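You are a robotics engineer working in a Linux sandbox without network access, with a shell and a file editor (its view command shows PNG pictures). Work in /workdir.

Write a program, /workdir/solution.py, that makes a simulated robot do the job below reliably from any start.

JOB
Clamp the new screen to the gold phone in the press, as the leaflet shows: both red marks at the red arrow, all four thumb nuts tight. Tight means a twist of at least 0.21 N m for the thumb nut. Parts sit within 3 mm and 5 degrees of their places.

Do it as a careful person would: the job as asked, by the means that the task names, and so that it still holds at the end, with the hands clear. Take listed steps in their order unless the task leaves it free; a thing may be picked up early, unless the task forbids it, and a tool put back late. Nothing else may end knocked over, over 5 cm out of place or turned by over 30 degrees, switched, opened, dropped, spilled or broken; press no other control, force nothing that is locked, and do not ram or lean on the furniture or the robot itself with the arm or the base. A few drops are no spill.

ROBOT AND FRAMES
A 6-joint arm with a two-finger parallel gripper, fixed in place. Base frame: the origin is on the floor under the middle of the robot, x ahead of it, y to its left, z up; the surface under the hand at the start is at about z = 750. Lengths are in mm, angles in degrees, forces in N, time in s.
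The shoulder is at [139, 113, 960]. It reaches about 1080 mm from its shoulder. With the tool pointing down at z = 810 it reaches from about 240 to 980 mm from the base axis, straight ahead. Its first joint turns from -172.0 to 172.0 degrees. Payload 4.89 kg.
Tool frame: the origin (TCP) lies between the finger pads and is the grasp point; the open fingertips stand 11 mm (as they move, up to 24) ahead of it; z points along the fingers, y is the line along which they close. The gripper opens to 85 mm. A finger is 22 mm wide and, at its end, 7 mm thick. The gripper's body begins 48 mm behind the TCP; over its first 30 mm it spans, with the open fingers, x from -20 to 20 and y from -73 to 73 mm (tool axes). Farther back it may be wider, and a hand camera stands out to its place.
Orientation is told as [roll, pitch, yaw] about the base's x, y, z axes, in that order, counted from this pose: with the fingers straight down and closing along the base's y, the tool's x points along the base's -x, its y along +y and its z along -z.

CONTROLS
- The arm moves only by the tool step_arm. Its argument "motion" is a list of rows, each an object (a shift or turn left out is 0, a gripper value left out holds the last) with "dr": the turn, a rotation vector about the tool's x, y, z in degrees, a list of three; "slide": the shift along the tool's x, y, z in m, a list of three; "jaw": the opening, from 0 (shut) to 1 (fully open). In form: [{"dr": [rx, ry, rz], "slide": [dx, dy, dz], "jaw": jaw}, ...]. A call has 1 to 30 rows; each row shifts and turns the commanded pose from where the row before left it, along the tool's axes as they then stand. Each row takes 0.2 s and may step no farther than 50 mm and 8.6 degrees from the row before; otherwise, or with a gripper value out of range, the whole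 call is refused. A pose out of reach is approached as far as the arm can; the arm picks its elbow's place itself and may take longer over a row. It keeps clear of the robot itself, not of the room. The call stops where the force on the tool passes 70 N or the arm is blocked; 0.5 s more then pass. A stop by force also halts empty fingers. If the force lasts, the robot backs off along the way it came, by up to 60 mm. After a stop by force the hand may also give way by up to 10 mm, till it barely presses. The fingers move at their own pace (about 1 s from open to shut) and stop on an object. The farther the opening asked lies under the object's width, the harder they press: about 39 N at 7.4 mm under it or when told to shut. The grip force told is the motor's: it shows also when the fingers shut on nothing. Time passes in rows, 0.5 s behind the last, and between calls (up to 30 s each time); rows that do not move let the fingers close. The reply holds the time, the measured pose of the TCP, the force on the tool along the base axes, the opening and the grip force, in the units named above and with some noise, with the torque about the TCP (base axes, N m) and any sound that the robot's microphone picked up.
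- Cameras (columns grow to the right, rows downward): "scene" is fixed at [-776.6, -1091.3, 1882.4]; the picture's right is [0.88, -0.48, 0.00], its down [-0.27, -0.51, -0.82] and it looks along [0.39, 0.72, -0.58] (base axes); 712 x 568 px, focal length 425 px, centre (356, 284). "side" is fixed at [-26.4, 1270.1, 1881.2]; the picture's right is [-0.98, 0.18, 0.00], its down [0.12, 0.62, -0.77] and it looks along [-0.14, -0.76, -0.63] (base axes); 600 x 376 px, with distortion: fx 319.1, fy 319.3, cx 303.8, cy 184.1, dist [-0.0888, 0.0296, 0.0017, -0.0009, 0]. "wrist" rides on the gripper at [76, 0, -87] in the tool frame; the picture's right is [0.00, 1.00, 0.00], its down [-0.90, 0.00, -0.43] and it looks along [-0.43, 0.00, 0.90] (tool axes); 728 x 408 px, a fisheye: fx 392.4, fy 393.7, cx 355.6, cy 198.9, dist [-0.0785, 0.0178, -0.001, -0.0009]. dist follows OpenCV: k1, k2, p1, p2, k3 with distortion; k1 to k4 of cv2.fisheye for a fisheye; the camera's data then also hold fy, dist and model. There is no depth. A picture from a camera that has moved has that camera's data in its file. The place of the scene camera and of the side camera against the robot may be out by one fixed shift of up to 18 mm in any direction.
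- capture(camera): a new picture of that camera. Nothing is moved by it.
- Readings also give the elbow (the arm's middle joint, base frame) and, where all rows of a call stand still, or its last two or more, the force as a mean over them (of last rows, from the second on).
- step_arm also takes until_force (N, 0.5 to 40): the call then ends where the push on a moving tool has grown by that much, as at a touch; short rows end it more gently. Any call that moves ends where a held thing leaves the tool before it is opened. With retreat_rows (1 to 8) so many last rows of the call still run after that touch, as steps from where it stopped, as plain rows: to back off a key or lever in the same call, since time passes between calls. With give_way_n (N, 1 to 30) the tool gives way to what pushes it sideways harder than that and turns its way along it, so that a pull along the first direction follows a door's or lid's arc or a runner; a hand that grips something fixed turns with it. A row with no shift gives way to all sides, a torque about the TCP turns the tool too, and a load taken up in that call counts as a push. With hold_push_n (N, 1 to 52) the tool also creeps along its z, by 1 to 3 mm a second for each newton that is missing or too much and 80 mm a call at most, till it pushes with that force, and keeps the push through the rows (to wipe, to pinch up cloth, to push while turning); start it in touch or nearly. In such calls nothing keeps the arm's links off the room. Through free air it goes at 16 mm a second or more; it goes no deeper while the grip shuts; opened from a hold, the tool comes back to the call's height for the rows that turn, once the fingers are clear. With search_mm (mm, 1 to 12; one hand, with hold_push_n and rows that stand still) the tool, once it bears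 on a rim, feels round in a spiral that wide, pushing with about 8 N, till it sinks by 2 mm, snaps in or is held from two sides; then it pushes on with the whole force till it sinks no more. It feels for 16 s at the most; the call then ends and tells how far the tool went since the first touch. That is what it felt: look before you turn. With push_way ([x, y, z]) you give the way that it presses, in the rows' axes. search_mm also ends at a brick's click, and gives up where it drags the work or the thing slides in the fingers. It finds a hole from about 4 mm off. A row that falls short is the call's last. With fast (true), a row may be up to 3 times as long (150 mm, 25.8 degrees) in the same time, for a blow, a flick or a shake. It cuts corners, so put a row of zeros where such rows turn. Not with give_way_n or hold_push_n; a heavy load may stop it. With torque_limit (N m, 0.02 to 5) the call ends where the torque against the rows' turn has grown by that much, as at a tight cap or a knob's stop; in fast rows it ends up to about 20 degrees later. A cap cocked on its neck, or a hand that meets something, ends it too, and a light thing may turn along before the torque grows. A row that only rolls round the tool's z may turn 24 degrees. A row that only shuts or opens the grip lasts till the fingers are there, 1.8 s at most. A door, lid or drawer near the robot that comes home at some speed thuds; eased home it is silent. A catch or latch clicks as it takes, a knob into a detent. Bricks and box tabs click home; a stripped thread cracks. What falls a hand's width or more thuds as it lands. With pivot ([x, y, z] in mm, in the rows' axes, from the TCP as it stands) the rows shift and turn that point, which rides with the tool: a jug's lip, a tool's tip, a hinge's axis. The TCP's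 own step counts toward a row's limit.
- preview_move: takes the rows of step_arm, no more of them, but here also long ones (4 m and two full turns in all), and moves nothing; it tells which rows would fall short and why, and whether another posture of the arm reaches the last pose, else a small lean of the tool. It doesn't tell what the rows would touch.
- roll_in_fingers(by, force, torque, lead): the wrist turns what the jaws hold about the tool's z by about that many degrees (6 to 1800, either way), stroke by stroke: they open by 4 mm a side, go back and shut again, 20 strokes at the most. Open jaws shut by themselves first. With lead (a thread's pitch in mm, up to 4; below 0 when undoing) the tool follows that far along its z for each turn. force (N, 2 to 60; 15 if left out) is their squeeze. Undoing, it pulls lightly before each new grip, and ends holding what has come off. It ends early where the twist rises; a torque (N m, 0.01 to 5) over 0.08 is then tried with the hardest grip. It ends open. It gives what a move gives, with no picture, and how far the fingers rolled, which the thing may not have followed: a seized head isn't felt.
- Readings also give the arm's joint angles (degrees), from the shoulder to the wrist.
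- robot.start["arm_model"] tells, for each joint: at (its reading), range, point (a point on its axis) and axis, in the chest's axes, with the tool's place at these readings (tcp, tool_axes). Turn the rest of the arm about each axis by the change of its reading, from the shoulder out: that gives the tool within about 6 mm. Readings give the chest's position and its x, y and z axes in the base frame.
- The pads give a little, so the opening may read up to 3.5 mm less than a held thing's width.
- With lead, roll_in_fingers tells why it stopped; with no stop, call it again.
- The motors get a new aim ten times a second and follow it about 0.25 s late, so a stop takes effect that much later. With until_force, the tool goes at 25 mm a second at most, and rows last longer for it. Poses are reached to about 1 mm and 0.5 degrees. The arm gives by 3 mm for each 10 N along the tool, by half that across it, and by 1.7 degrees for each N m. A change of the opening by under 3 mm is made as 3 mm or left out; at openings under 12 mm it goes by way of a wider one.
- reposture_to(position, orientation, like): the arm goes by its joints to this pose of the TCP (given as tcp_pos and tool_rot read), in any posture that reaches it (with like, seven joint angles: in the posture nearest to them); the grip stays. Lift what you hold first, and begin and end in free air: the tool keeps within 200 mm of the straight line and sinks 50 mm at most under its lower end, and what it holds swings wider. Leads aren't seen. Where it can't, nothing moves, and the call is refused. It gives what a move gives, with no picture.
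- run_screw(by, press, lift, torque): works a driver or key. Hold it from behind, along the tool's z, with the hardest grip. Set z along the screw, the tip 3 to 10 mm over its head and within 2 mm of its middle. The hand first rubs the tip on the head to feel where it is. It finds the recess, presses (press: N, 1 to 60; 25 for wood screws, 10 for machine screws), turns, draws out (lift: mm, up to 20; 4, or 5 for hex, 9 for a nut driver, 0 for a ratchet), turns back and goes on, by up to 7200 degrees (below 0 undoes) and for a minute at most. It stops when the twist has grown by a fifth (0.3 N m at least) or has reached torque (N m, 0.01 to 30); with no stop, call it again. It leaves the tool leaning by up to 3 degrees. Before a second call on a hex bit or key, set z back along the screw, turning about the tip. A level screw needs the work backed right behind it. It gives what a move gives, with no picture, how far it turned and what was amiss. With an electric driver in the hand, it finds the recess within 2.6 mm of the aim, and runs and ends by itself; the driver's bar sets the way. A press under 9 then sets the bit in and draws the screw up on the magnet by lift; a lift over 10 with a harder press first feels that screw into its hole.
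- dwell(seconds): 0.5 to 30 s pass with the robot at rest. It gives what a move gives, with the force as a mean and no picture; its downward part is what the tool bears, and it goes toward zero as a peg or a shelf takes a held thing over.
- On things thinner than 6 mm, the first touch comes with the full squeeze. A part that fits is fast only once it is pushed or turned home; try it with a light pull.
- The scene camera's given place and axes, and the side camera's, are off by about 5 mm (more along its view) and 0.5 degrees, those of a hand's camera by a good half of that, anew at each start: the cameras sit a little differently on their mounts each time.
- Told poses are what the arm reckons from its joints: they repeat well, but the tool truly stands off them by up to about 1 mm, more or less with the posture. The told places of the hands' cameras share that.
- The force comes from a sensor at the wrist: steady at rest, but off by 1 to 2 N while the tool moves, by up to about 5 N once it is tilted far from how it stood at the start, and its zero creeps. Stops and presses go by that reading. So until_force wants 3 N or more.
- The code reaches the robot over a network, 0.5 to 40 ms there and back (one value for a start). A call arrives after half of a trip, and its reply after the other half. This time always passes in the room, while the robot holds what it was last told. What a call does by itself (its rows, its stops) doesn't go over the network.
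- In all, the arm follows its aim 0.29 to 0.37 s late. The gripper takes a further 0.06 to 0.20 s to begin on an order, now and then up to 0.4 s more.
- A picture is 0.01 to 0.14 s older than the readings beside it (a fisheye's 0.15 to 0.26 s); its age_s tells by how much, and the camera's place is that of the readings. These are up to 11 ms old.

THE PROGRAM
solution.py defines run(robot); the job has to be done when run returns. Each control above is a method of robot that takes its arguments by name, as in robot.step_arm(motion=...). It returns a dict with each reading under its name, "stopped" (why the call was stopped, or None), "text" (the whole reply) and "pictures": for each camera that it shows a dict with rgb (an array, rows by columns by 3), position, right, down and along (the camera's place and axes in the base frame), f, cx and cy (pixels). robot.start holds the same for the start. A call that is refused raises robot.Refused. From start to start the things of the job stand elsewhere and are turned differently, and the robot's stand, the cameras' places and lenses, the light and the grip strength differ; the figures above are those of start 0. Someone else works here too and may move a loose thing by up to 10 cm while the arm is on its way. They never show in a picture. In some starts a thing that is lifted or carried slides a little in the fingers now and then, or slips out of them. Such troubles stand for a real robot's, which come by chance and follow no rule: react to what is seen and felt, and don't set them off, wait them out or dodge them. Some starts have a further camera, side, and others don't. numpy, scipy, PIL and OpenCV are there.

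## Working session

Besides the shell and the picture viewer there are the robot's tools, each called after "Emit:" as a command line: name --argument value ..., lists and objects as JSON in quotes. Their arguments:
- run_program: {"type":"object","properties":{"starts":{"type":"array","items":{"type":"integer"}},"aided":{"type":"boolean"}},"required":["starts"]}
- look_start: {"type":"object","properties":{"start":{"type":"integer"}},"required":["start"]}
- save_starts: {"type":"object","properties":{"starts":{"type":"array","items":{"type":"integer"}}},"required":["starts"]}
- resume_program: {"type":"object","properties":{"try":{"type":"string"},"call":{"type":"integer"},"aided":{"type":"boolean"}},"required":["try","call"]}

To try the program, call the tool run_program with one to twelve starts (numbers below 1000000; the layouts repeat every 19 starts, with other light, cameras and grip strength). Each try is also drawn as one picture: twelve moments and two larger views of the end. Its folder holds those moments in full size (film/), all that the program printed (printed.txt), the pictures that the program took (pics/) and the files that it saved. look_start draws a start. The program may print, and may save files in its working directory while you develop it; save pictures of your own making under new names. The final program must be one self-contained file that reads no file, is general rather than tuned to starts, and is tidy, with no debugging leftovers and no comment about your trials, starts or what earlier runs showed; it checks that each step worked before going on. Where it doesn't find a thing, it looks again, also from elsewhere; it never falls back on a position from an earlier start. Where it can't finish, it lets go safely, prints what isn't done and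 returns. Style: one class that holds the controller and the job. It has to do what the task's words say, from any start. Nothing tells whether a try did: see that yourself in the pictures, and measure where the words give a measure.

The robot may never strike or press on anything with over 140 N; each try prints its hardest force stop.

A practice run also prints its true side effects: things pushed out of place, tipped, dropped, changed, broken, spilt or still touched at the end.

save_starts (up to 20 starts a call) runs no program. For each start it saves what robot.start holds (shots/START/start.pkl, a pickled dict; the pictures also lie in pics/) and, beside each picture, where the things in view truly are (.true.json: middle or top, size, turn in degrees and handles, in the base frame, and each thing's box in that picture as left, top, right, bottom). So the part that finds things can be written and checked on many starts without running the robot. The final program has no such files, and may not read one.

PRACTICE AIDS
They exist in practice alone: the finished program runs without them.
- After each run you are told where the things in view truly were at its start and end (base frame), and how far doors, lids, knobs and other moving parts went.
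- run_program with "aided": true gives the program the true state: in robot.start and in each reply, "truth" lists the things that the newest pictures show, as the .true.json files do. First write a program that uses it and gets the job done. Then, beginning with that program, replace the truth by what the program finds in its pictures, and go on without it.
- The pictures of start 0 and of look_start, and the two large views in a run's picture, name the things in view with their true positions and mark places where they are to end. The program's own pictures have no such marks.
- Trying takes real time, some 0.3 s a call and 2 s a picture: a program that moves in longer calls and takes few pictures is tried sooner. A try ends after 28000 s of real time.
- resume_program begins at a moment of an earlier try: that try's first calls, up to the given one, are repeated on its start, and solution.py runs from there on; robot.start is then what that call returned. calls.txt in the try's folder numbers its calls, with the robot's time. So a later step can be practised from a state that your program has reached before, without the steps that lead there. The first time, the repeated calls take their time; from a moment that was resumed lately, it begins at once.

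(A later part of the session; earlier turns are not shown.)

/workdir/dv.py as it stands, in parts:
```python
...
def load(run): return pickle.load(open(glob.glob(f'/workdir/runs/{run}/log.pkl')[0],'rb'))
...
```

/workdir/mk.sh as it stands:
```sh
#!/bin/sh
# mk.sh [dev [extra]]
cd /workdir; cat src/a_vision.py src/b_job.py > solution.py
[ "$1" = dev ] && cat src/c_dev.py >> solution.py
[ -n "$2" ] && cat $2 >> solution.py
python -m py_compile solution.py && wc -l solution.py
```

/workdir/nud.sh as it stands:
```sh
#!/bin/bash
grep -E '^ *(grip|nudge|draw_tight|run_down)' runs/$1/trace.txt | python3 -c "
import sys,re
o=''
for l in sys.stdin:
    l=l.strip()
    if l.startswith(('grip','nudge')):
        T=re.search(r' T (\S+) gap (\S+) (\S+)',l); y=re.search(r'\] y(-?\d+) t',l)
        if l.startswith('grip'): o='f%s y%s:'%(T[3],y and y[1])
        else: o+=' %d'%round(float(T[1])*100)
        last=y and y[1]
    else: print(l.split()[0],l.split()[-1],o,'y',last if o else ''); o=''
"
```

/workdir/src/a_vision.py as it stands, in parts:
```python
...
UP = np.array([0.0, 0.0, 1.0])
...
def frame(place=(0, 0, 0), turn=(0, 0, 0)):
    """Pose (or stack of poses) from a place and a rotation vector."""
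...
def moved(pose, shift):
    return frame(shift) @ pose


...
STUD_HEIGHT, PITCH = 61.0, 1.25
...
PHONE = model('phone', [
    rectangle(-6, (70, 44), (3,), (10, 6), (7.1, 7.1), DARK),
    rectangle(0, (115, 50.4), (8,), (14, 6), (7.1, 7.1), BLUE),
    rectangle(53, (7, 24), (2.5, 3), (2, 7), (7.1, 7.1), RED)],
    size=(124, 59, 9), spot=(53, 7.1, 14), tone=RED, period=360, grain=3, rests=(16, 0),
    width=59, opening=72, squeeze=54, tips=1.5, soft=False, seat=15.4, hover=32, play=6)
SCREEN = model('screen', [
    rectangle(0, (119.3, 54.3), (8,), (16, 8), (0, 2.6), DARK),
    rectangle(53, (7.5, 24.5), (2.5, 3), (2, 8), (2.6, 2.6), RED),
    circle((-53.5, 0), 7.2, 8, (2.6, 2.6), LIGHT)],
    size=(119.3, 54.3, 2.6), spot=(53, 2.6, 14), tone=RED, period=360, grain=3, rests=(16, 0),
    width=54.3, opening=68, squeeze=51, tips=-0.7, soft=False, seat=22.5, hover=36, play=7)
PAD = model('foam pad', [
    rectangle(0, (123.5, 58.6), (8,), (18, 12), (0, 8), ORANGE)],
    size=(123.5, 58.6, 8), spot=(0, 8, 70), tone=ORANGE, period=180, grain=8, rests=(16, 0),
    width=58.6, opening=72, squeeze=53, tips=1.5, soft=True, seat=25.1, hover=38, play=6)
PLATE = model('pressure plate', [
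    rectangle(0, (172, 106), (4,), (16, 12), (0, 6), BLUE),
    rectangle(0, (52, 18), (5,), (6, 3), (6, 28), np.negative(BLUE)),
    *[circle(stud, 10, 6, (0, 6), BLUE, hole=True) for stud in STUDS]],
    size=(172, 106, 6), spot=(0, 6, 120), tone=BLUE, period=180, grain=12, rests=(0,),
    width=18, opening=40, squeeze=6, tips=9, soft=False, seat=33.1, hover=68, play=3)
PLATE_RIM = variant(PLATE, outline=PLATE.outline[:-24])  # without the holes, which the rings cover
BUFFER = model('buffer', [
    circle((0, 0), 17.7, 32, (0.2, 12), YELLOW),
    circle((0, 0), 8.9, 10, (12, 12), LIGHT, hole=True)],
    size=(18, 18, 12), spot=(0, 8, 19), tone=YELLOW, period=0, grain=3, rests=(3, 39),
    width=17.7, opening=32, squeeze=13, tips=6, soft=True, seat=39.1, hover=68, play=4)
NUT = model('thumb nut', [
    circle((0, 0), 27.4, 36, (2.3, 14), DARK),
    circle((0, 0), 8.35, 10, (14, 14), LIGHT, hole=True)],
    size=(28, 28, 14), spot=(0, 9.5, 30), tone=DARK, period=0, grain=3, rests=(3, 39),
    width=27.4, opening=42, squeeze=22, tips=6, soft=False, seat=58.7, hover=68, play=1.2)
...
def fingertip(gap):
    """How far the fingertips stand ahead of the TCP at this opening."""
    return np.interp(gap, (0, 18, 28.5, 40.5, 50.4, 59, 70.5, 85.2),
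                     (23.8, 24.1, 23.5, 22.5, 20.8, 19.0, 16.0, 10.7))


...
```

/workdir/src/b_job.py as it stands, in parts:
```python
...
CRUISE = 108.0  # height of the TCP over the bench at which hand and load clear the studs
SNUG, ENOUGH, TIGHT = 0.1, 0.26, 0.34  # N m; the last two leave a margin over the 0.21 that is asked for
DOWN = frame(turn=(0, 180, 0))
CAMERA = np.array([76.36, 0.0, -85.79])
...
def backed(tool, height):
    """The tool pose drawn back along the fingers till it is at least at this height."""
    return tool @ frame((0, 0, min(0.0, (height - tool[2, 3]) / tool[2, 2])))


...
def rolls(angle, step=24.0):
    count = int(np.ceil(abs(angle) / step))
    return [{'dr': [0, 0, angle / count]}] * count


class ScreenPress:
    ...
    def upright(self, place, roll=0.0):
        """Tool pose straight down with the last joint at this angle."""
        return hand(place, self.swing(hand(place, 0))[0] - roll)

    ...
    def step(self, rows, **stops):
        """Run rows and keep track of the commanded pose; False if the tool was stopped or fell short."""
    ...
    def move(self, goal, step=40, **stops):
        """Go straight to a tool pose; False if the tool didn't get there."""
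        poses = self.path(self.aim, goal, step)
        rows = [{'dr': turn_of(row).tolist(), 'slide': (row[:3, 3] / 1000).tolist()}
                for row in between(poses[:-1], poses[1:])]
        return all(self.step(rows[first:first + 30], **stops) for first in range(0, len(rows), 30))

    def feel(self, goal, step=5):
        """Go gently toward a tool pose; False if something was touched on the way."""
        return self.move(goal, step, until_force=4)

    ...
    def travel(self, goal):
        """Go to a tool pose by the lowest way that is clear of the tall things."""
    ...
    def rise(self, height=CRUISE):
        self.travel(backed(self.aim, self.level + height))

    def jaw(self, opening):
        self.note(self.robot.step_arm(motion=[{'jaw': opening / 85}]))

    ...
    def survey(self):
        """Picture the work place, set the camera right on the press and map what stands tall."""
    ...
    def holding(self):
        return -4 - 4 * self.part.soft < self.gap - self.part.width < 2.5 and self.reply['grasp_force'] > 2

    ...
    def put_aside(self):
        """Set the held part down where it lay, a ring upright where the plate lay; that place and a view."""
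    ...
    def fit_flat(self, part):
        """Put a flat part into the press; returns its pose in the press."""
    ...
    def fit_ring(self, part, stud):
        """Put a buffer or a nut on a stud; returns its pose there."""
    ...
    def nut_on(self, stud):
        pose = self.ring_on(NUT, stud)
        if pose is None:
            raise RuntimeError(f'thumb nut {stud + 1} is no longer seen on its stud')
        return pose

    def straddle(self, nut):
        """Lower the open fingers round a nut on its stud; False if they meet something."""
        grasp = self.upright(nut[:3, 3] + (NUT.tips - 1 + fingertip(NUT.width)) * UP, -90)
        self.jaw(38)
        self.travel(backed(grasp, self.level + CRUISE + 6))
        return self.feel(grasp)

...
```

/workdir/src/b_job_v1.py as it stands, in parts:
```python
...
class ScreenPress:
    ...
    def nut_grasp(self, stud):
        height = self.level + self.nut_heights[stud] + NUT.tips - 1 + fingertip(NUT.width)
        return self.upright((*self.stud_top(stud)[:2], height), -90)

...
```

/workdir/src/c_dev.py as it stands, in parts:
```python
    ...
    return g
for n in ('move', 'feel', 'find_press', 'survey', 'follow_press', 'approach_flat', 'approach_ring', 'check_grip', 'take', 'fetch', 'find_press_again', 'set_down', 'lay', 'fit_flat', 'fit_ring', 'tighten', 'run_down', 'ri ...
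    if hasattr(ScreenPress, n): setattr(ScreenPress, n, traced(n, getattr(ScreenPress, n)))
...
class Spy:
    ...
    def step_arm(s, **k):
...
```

Emit:
resume_program --try "022_start2" --call 720 --aided true

```text
start 2: the program ran to its end; ended at 1047 s after 4 calls; force stops 0; side effects: sp nut1 is still touched; picture: runs/026_start2/film.png
truly, at the start (base frame, mm): press base middle [585.0, -73.0, 781.0], turned -2.0 degrees; gold phone body middle [510.0, 114.0, 770.0], turned -95.0 degrees; new screen middle [518.0, 204.0, 767.0], turned -95.0 degrees; orange foam pad middle [638.0, 147.0, 770.0], turned -5.0 degrees; blue pressure plate middle [342.0, -161.0, 764.0], turned 138.0 degrees; yellow buffer middle [436.0, -13.0, 756.0], turned 118.0 degrees; yellow buffer middle [621.0, -311.0, 762.0], turned 97.0 degrees; yellow buffer middle [507.0, -223.0, 756.0], turned 148.0 degrees; yellow buffer middle [662.0, -224.0, 756.0], turned -135.0 degrees; thumb nut middle [460.0, -376.0, 763.0], turned 19.0 degrees; thumb nut middle [533.0, -369.0, 763.0], turned -54.0 degrees; thumb nut middle [579.0, -354.0, 763.0], turned -90.0 degrees; thumb nut middle [697.0, -440.0, 757.0], turned 164.0 degrees; press leaflet middle [808.0, -21.0, 883.0], turned -88.0 degrees; ribbed plywood board middle [561.0, 154.0, 758.0], turned -95.0 degrees; plywood peg board middle [551.0, -327.0, 755.0], turned -90.0 degrees
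truly, at the end (base frame, mm): press base middle [585.0, -73.0, 781.0], turned -2.0 degrees; blue pressure plate middle [585.0, -73.0, 797.0], turned 179.0 degrees; yellow buffer middle [542.0, -144.0, 786.0], turned -164.0 degrees; yellow buffer middle [628.0, -1.0, 795.0], turned 16.0 degrees; yellow buffer middle [624.0, -146.0, 795.0], turned -38.0 degrees; yellow buffer middle [546.0, 0.0, 795.0], turned -170.0 degrees; thumb nut middle [628.0, -2.0, 809.0], turned -37.0 degrees; thumb nut middle [542.0, -143.0, 809.0], turned -100.0 degrees; thumb nut middle [624.0, -146.0, 809.0], turned -5.0 degrees; thumb nut middle [546.0, 1.0, 809.0], turned 78.0 degrees; press leaflet middle [808.0, -21.0, 883.0], turned -88.0 degrees; ribbed plywood board middle [561.0, 155.0, 758.0], turned -95.0 degrees; plywood peg board middle [551.0, -327.0, 755.0], turned -90.0 degrees; pink cloth middle [445.0, 358.0, 772.0], its own corners [[403.0, 458.0, 751.0], [405.0, 372.0, 751.0], [507.0, 258.0, 751.0], [511.0, 387.0, 751.0]], 24% lying open
start 1034.2 [0.7, -1.1, 0.4] -0.04 26.0 [([585, -73], 750, -2), ([541, -144], 789, -164)]
stroke 1041.5 [-0.1, -0.7, -1.9] -0.01 26.0 [([585, -73], 750, -2), ([542, -144], 780, -164)]
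open 1043.3 [0.1, -0.8, 0.2] 0.0 38.4 [([585, -73], 750, -2), ([542, -144], 780, -164)]
back 1045.8 [0.6, -0.2, 0.5] -0.02 38.4 [([585, -73], 750, -2), ([542, -144], 780, -164)]
shut 1047.2 [0.8, -0.4, 0.0] -0.01 26.0 [([585, -73], 750, -2), ([542, -144], 780, -164)]
```

```bash
cd /workdir && cat > solution.py <<'E'
def run(robot):
    r = robot.start
    def show(tag, r):
        T = r.get('truth') or []
        print(tag, r['wrist_force'], r['ft_torque'][2], r['finger_gap'], str([(*t['centre'][:2], t['foot_top_z'][0], t['yaw']) for t in T if 'centre' in t and ('buffer' in t['name'] and t['centre'][1] < -100 and t['centre'][0] < 580 or 'plate' in t['name'])]).replace('.0', ''), r.get('sound'))
    for k in range(12):
        show(k, robot.step_arm(motion=[{'dr': [0, 0, 180 / 23]}] * 2))
E
```

```text
(no output)
```

Emit:
resume_program --try "022_start2" --call 720 --aided true

```text
start 2: the program ran to its end; ended at 1047 s after 12 calls; force stops 0; side effects: sp nut1 is still touched; picture: runs/027_start2/film.png
truly, at the start (base frame, mm): press base middle [585.0, -73.0, 781.0], turned -2.0 degrees; gold phone body middle [510.0, 114.0, 770.0], turned -95.0 degrees; new screen middle [518.0, 204.0, 767.0], turned -95.0 degrees; orange foam pad middle [638.0, 147.0, 770.0], turned -5.0 degrees; blue pressure plate middle [342.0, -161.0, 764.0], turned 138.0 degrees; yellow buffer middle [436.0, -13.0, 756.0], turned 118.0 degrees; yellow buffer middle [621.0, -311.0, 762.0], turned 97.0 degrees; yellow buffer middle [507.0, -223.0, 756.0], turned 148.0 degrees; yellow buffer middle [662.0, -224.0, 756.0], turned -135.0 degrees; thumb nut middle [460.0, -376.0, 763.0], turned 19.0 degrees; thumb nut middle [533.0, -369.0, 763.0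], turned -54.0 degrees; thumb nut middle [579.0, -354.0, 763.0], turned -90.0 degrees; thumb nut middle [697.0, -440.0, 757.0], turned 164.0 degrees; press leaflet middle [808.0, -21.0, 883.0], turned -88.0 degrees; ribbed plywood board middle [561.0, 154.0, 758.0], turned -95.0 degrees; plywood peg board middle [551.0, -327.0, 755.0], turned -90.0 degrees
truly, at the end (base frame, mm): press base middle [585.0, -73.0, 781.0], turned -2.0 degrees; blue pressure plate middle [584.0, -73.0, 797.0], turned 178.0 degrees; yellow buffer middle [628.0, -2.0, 795.0], turned 16.0 degrees; yellow buffer middle [546.0, 0.0, 795.0], turned -170.0 degrees; thumb nut middle [628.0, -2.0, 809.0], turned -45.0 degrees; thumb nut middle [542.0, -144.0, 809.0], turned -100.0 degrees; thumb nut middle [624.0, -146.0, 809.0], turned -6.0 degrees; thumb nut middle [546.0, 0.0, 809.0], turned 77.0 degrees; press leaflet middle [808.0, -21.0, 883.0], turned -88.0 degrees; ribbed plywood board middle [561.0, 155.0, 758.0], turned -95.0 degrees; plywood peg board middle [551.0, -327.0, 755.0], turned -90.0 degrees; pink cloth middle [445.0, 358.0, 772.0], its own corners [[403.0, 458.0, 751.0], [405.0, 372.0, 751.0], [507.0, 258.0, 751.0], [511.0, 387.0, 751.0]], 24% lying open
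0 [0.0, -0.6, 0.7] -0.01 26.0 [(584, -73, 783, 178), (541, -144, 789, -164)] None
1 [0.1, -1.3, 1.5] 0.0 26.0 [(584, -73, 783, 178), (541, -144, 789, -164)] None
2 [-0.1, -1.0, 0.7] 0.0 26.0 [(584, -73, 783, 178), (541, -144, 789, -164)] None
3 [0.1, -0.6, 0.7] -0.02 26.0 [(584, -73, 783, 178), (541, -144, 789, -164)] None
4 [0.2, -1.2, 0.4] -0.02 26.0 [(584, -73, 783, 178), (541, -144, 789, -164)] None
5 [0.8, -1.4, 0.4] -0.01 26.0 [(584, -73, 783, 178), (541, -144, 789, -164)] None
6 [-0.3, -1.0, 0.8] 0.0 26.0 [(584, -73, 783, 178), (541, -144, 789, -164)] None
7 [0.0, -1.2, 0.1] -0.03 26.0 [(584, -73, 783, 178), (541, -144, 789, -164)] None
8 [0.4, -0.8, -2.1] 0.0 26.0 [(584, -73, 783, 178), (541, -144, 789, -164)] None
9 [-0.4, -1.0, -2.4] 0.02 26.0 [(584, -73, 783, 178), (541, -144, 789, -164)] None
10 [-0.4, -0.4, -3.6] -0.02 26.0 [(584, -73, 783, 178), (541, -144, 789, -164)] None
11 [-0.2, -0.5, -3.3] 0.03 26.0 [(584, -73, 783, 178), (541, -144, 789, -164)] None
```

```bash
cd /workdir && python - <<'E'
s=open('src/b_job.py').read()
def sub(a,b,new):
    global s
    i=s.index(a); j=s.index(b,i) if b else len(s)
    s=s[:i]+new+s[j:]
s=s.replace("SNUG, ENOUGH, TIGHT = 0.1, 0.26, 0.34","SNUG, ENOUGH, TIGHT = 0.12, 0.26, 0.34")
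sub("    def straddle(","\n\ndef run(robot)",'''    def nut_grasp(self, nut):
        return self.upright(nut[:3, 3] + (NUT.tips - 1 + fingertip(NUT.width)) * UP, -90)

    def straddle(self, nut):
        """Lower the open fingers round a nut on its stud; False if they meet something."""
        self.jaw(NUT_FREE)
        self.travel(backed(self.nut_grasp(nut), self.level + CRUISE + 6))
        return self.feel(self.nut_grasp(nut))

    def spin(self, nut, strokes):
        """Give a loose nut so many half turns; False if it comes to bear before that."""
        free = True
        for stroke in range(strokes if self.straddle(nut) else 0):
            if stroke:
                self.step(rolls(-180))
                self.move(self.nut_grasp(moved(nut, -stroke * PITCH / 2 * UP)))
            self.jaw(NUT.squeeze)
            free = self.step(rolls(180), torque_limit=SNUG)
            self.log('stroke')
            self.jaw(NUT_FREE)
            if not free:
                break
        self.rise(CRUISE + 6)
        return free

    def run_down(self, stud, nut):
        """Spin a nut down till it stands just clear of its buffer."""
        strokes = FREE_STROKES
        for _ in range(5):
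            self.spin(nut, strokes)
            nut = self.nut_on(stud)
            strokes = round(FREE_STROKES + 2 * (nut[2, 3] - self.level - NUT.seat) / PITCH)
            if strokes < 3:
                return
            strokes = min(strokes, FREE_STROKES) - 1
        raise RuntimeError(f'thumb nut {stud + 1} does not run down its stud')

    def ease(self, stud, torque, most):
        """Turn a nut by small steps till it bears a twist; the highest twist, and how far it gave under load."""
        twist = peak = gave = turned = 0
        if self.straddle(self.nut_on(stud)):
            zero = self.robot.dwell(seconds=0.5)['ft_torque'][2]
            self.jaw(0 if torque > SNUG else NUT.squeeze)
            self.log('grip')
            while peak < torque and turned < most and not (peak > ENOUGH and twist < peak - 0.08):
                angle = 2.5 if twist > SNUG else 5
                turned, gave = turned + angle, gave + angle * (twist > SNUG)
                if not self.step(rolls(angle)):
                    break
                twist = self.reply['ft_torque'][2] - zero
                peak = max(peak, twist)
                self.log('nudge')
            self.jaw(NUT_FREE)
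        self.rise(CRUISE + 6)
        return peak, gave

    def tighten(self):
        """Draw the nuts down evenly and crosswise, round by round, till none of them gives any more."""
        loose = range(4)
        for _ in range(10):
            loose = [stud for stud in loose if self.ease(stud, SNUG, 90)[0] < SNUG]
        for again in range(6):
            results = [self.ease(stud, TIGHT, 180) for stud in range(4)]
            if again and all(peak > ENOUGH and gave < 12 for peak, gave in results):
                return
        raise RuntimeError('the thumb nuts are not all tight')

    def log(self, tag):
        pass

    def build(self):
        self.survey()
        phone = self.fit_flat(PHONE)
        self.phone_place = moved(phone, -phone[2, 3] * UP)
        self.fit_flat(SCREEN)
        self.fit_flat(PAD)
        self.marker = (PLATE_RIM, self.fit_flat(PLATE))
        for stud in range(4):
            self.fit_ring(BUFFER, stud)
        for stud in range(4):
            self.run_down(stud, self.fit_ring(NUT, stud))
        self.tighten()

    def withdraw(self):
        """Set down whatever is still held and take the open hand well clear."""
        if self.part and self.holding():
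            self.put_aside()
        self.jaw(max(self.gap, NUT_FREE))
        self.rise(200)

    def run(self):
        for task in (self.build, self.withdraw):
            try:
                task()
            except (RuntimeError, self.robot.Refused) as trouble:
                print(f'Not done: {trouble}.')
''')
s=s.replace("DOWN = frame(turn=(0, 180, 0))","FREE_STROKES = 11  # half turns that leave a nut just clear of its buffer\nNUT_FREE = 38.0  # opening at which the fingers turn freely round a nut\nDOWN = frame(turn=(0, 180, 0))")
open('src/b_job.py','w').write(s)
s=open('src/c_dev.py').read()
s=s.replace("'ring_on', 'draw_tight',","'ring_on', 'ease', 'spin',")
open('src/c_dev.py','w').write(s)
E
sed -i "s/draw_tight|run_down/ease/; s/print(l.split()\[0\],l.split()\[-1\],o/print(l[5:],o/" nud.sh; ./mk.sh dev
```

```text
1196 solution.py
```

Emit:
run_program --starts '[18,11,1,16]' --aided true

```text
start 18: the program ran to its end; ended at 1540 s after 1105 calls; force stops 0; side effects: none; picture: runs/028_start18/film.png
truly, at the start (base frame, mm): press base middle [587.0, -241.0, 781.0], turned -98.0 degrees; gold phone body middle [451.0, -86.0, 770.0], turned -102.0 degrees; new screen middle [470.0, 2.0, 767.0], turned -102.0 degrees; orange foam pad middle [582.0, -68.0, 770.0], turned -12.0 degrees; blue pressure plate middle [560.0, -402.0, 764.0], turned -90.0 degrees; yellow buffer middle [372.0, -264.0, 756.0], turned 177.0 degrees; yellow buffer middle [422.0, -559.0, 756.0], turned -88.0 degrees; yellow buffer middle [328.0, -368.0, 756.0], turned -43.0 degrees; yellow buffer middle [543.0, -491.0, 762.0], turned -10.0 degrees; thumb nut middle [466.0, -554.0, 763.0], turned -90.0 degrees; thumb nut middle [523.0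, -569.0, 764.0], turned -143.0 degrees; thumb nut middle [643.0, -541.0, 764.0], turned -114.0 degrees; thumb nut middle [692.0, -481.0, 757.0], turned -106.0 degrees; plywood peg board middle [551.0, -527.0, 755.0], turned -90.0 degrees; sim reader middle [511.0, -641.0, 765.0], turned -92.0 degrees; shield can middle [567.0, -643.0, 764.0], turned -92.0 degrees
truly, at the end (base frame, mm): press base middle [587.0, -238.0, 781.0], turned -96.0 degrees; gold phone body middle [587.0, -237.0, 770.0], turned -96.0 degrees; new screen middle [586.0, -237.0, 774.0], turned -97.0 degrees; orange foam pad middle [587.0, -237.0, 779.0], turned 83.0 degrees; blue pressure plate middle [587.0, -238.0, 797.0], turned -97.0 degrees; yellow buffer middle [653.0, -287.0, 795.0], turned 58.0 degrees; yellow buffer middle [663.0, -205.0, 795.0], turned -146.0 degrees; thumb nut middle [520.0, -189.0, 809.0], turned -58.0 degrees; thumb nut middle [663.0, -205.0, 809.0], turned 122.0 degrees; thumb nut middle [654.0, -286.0, 809.0], turned 34.0 degrees; thumb nut middle [511.0, -270.0, 809.0], turned -72.0 degrees; ribbed plywood board middle [506.0, -51.0, 758.0], turned -102.0 degrees; press leaflet middle [836.0, -172.0, 883.0], turned -90.0 degrees; plywood peg board middle [551.0, -527.0, 755.0], turned -90.0 degrees; pink cloth middle [445.0, 158.0, 772.0], its own corners [[403.0, 258.0, 751.0], [405.0, 172.0, 751.0], [507.0, 58.0, 751.0], [511.0, 188.0, 751.0]], 24% lying open
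END t=1540 real=1969 cpu=92

start 11: the program ran to its end; ended at 286 s after 225 calls; force stops 0; side effects: none; picture: runs/028_start11/film.png
truly, at the start (base frame, mm): press base middle [572.0, -344.0, 781.0], turned -90.0 degrees; gold phone body middle [482.0, -211.0, 770.0], turned -98.0 degrees; new screen middle [495.0, -121.0, 767.0], turned -98.0 degrees; orange foam pad middle [612.0, -184.0, 770.0], turned -8.0 degrees; blue pressure plate middle [531.0, -475.0, 764.0], turned -88.0 degrees; yellow buffer middle [738.0, -706.0, 756.0], turned -31.0 degrees; yellow buffer middle [391.0, -443.0, 756.0], turned 38.0 degrees; yellow buffer middle [386.0, -643.0, 756.0], turned -67.0 degrees; yellow buffer middle [839.0, -564.0, 756.0], turned -57.0 degrees; thumb nut middle [397.0, -535.0, 757.0], turned -15.0 degrees; thumb nut middle [481.0, -593.0, 763.0], turned 145.0 degrees; thumb nut middle [607.0, -582.0, 763.0], turned 52.0 degrees; thumb nut middle [792.0, -557.0, 757.0], turned -115.0 degrees; ribbed plywood board middle [535.0, -173.0, 758.0], turned -98.0 degrees
truly, at the end (base frame, mm): press base middle [572.0, -344.0, 781.0], turned -90.0 degrees; gold phone body middle [573.0, -345.0, 770.0], turned -90.0 degrees; new screen middle [573.0, -345.0, 774.0], turned -90.0 degrees; orange foam pad middle [572.0, -344.0, 780.0], turned 90.0 degrees; blue pressure plate middle [531.0, -476.0, 764.0], turned -88.0 degrees; yellow buffer middle [738.0, -706.0, 756.0], turned -31.0 degrees; yellow buffer middle [391.0, -443.0, 756.0], turned 38.0 degrees; yellow buffer middle [386.0, -643.0, 756.0], turned -67.0 degrees; yellow buffer middle [839.0, -564.0, 756.0], turned -57.0 degrees; thumb nut middle [397.0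, -535.0, 757.0], turned -15.0 degrees; thumb nut middle [481.0, -593.0, 763.0], turned 145.0 degrees; thumb nut middle [607.0, -582.0, 763.0], turned 52.0 degrees; thumb nut middle [792.0, -557.0, 757.0], turned -115.0 degrees; plywood peg board middle [551.0, -627.0, 755.0], turned -90.0 degrees; sim reader middle [511.0, -741.0, 765.0], turned -92.0 degrees; shield can middle [567.0, -743.0, 764.0], turned -92.0 degrees
Not done: the press is no longer seen.
END t=286 real=347 cpu=52

start 1: the program ran to its end; ended at 355 s after 256 calls; force stops 0; side effects: none; picture: runs/028_start1/film.png
truly, at the start (base frame, mm): press base middle [589.0, -249.0, 781.0], turned -100.0 degrees; gold phone body middle [462.0, -115.0, 770.0], turned -88.0 degrees; new screen middle [459.0, -25.0, 767.0], turned -88.0 degrees; orange foam pad middle [585.0, -65.0, 770.0], turned 2.0 degrees; blue pressure plate middle [558.0, -390.0, 764.0], turned -88.0 degrees; yellow buffer middle [332.0, -495.0, 756.0], turned -39.0 degrees; yellow buffer middle [269.0, -399.0, 756.0], turned -93.0 degrees; yellow buffer middle [547.0, -472.0, 759.0], turned 46.0 degrees; yellow buffer middle [449.0, -251.0, 756.0], turned -124.0 degrees; thumb nut middle [420.0, -396.0, 757.0], turned -110.0 degrees; thumb nut middle [516.0, -555.0, 763.0], turned -90.0 degrees; thumb nut middle [573.0, -555.0, 763.0], turned -90.0 degrees; thumb nut middle [647.0, -553.0, 763.0], turned 24.0 degrees; ribbed plywood board middle [507.0, -68.0, 758.0], turned -88.0 degrees; pink cloth middle [445.0, 158.0, 772.0], its own corners [[403.0, 258.0, 751.0], [405.0, 172.0, 751.0], [507.0, 58.0, 751.0], [511.0, 188.0, 751.0]], 24% lying open; press leaflet middle [813.0, -330.0,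 883.0], turned -90.0 degrees
truly, at the end (base frame, mm): press base middle [589.0, -249.0, 781.0], turned -100.0 degrees; gold phone body middle [589.0, -249.0, 770.0], turned -101.0 degrees; new screen middle [589.0, -249.0, 774.0], turned -101.0 degrees; orange foam pad middle [605.0, -150.0, 759.0], turned 85.0 degrees; blue pressure plate middle [558.0, -390.0, 764.0], turned -88.0 degrees; yellow buffer middle [332.0, -495.0, 756.0], turned -39.0 degrees; yellow buffer middle [269.0, -399.0, 756.0], turned -93.0 degrees; yellow buffer middle [547.0, -472.0, 759.0], turned 46.0 degrees; yellow buffer middle [449.0, -251.0, 756.0], turned -124.0 degrees; thumb nut middle [420.0, -396.0, 757.0], turned -110.0 degrees; thumb nut middle [516.0, -555.0, 763.0], turned -90.0 degrees; thumb nut middle [573.0, -555.0, 763.0], turned -90.0 degrees; thumb nut middle [647.0, -553.0, 763.0], turned 24.0 degrees; ribbed plywood board middle [507.0, -68.0, 758.0], turned -88.0 degrees; press leaflet middle [813.0, -330.0, 883.0], turned -90.0 degrees; pink cloth middle [445.0, 158.0, 772.0], its own corners [[403.0, 258.0, 751.0], [405.0, 172.0, 751.0], [507.0, 58.0, 751.0], [511.0, 188.0, 751.0]], 24% lying open
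Not done: no foam pad could be found and taken up.
END t=355 real=357 cpu=57

start 16: the program ran to its end; ended at 1599 s after 1240 calls; force stops 0; side effects: none; picture: runs/028_start16/film.png
truly, at the start (base frame, mm): press base middle [398.0, -180.0, 781.0], turned 11.0 degrees; gold phone body middle [577.0, -154.0, 770.0], turned -87.0 degrees; new screen middle [572.0, -64.0, 767.0], turned -87.0 degrees; orange foam pad middle [699.0, -101.0, 770.0], turned 3.0 degrees; blue pressure plate middle [584.0, -315.0, 764.0], turned -148.0 degrees; yellow buffer middle [804.0, -564.0, 756.0], turned -141.0 degrees; yellow buffer middle [403.0, -400.0, 756.0], turned 83.0 degrees; yellow buffer middle [846.0, -527.0, 756.0], turned 77.0 degrees; yellow buffer middle [460.0, -532.0, 756.0], turned -147.0 degrees; thumb nut middle [509.0, -507.0, 764.0], turned -162.0 degrees; thumb nut middle [580.0, -565.0, 763.0], turned -90.0 degrees; thumb nut middle [637.0, -565.0, 763.0], turned -90.0 degrees; thumb nut middle [716.0, -443.0, 757.0], turned -32.0 degrees; plywood peg board middle [609.0, -538.0, 755.0], turned -90.0 degrees; sim reader middle [561.0, -641.0, 765.0], turned -92.0 degrees
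truly, at the end (base frame, mm): press base middle [398.0, -178.0, 781.0], turned 10.0 degrees; gold phone body middle [398.0, -179.0, 770.0], turned 10.0 degrees; new screen middle [398.0, -179.0, 774.0], turned 10.0 degrees; orange foam pad middle [398.0, -178.0, 779.0], turned 10.0 degrees; blue pressure plate middle [399.0, -179.0, 797.0], turned -170.0 degrees; yellow buffer middle [369.0, -256.0, 795.0], turned -74.0 degrees; yellow buffer middle [451.0, -243.0, 795.0], turned -115.0 degrees; yellow buffer middle [426.0, -101.0, 795.0], turned 117.0 degrees; yellow buffer middle [345.0, -115.0, 795.0], turned -119.0 degrees; thumb nut middle [370.0, -256.0, 809.0], turned 16.0 degrees; thumb nut middle [451.0, -242.0, 809.0], turned 59.0 degrees; thumb nut middle [425.0, -100.0, 809.0], turned -168.0 degrees; thumb nut middle [345.0, -115.0, 809.0], turned -80.0 degrees; ribbed plywood board middle [621.0, -106.0, 758.0], turned -87.0 degrees; plywood peg board middle [609.0, -538.0, 755.0], turned -90.0 degrees
END t=1599 real=1977 cpu=97
```

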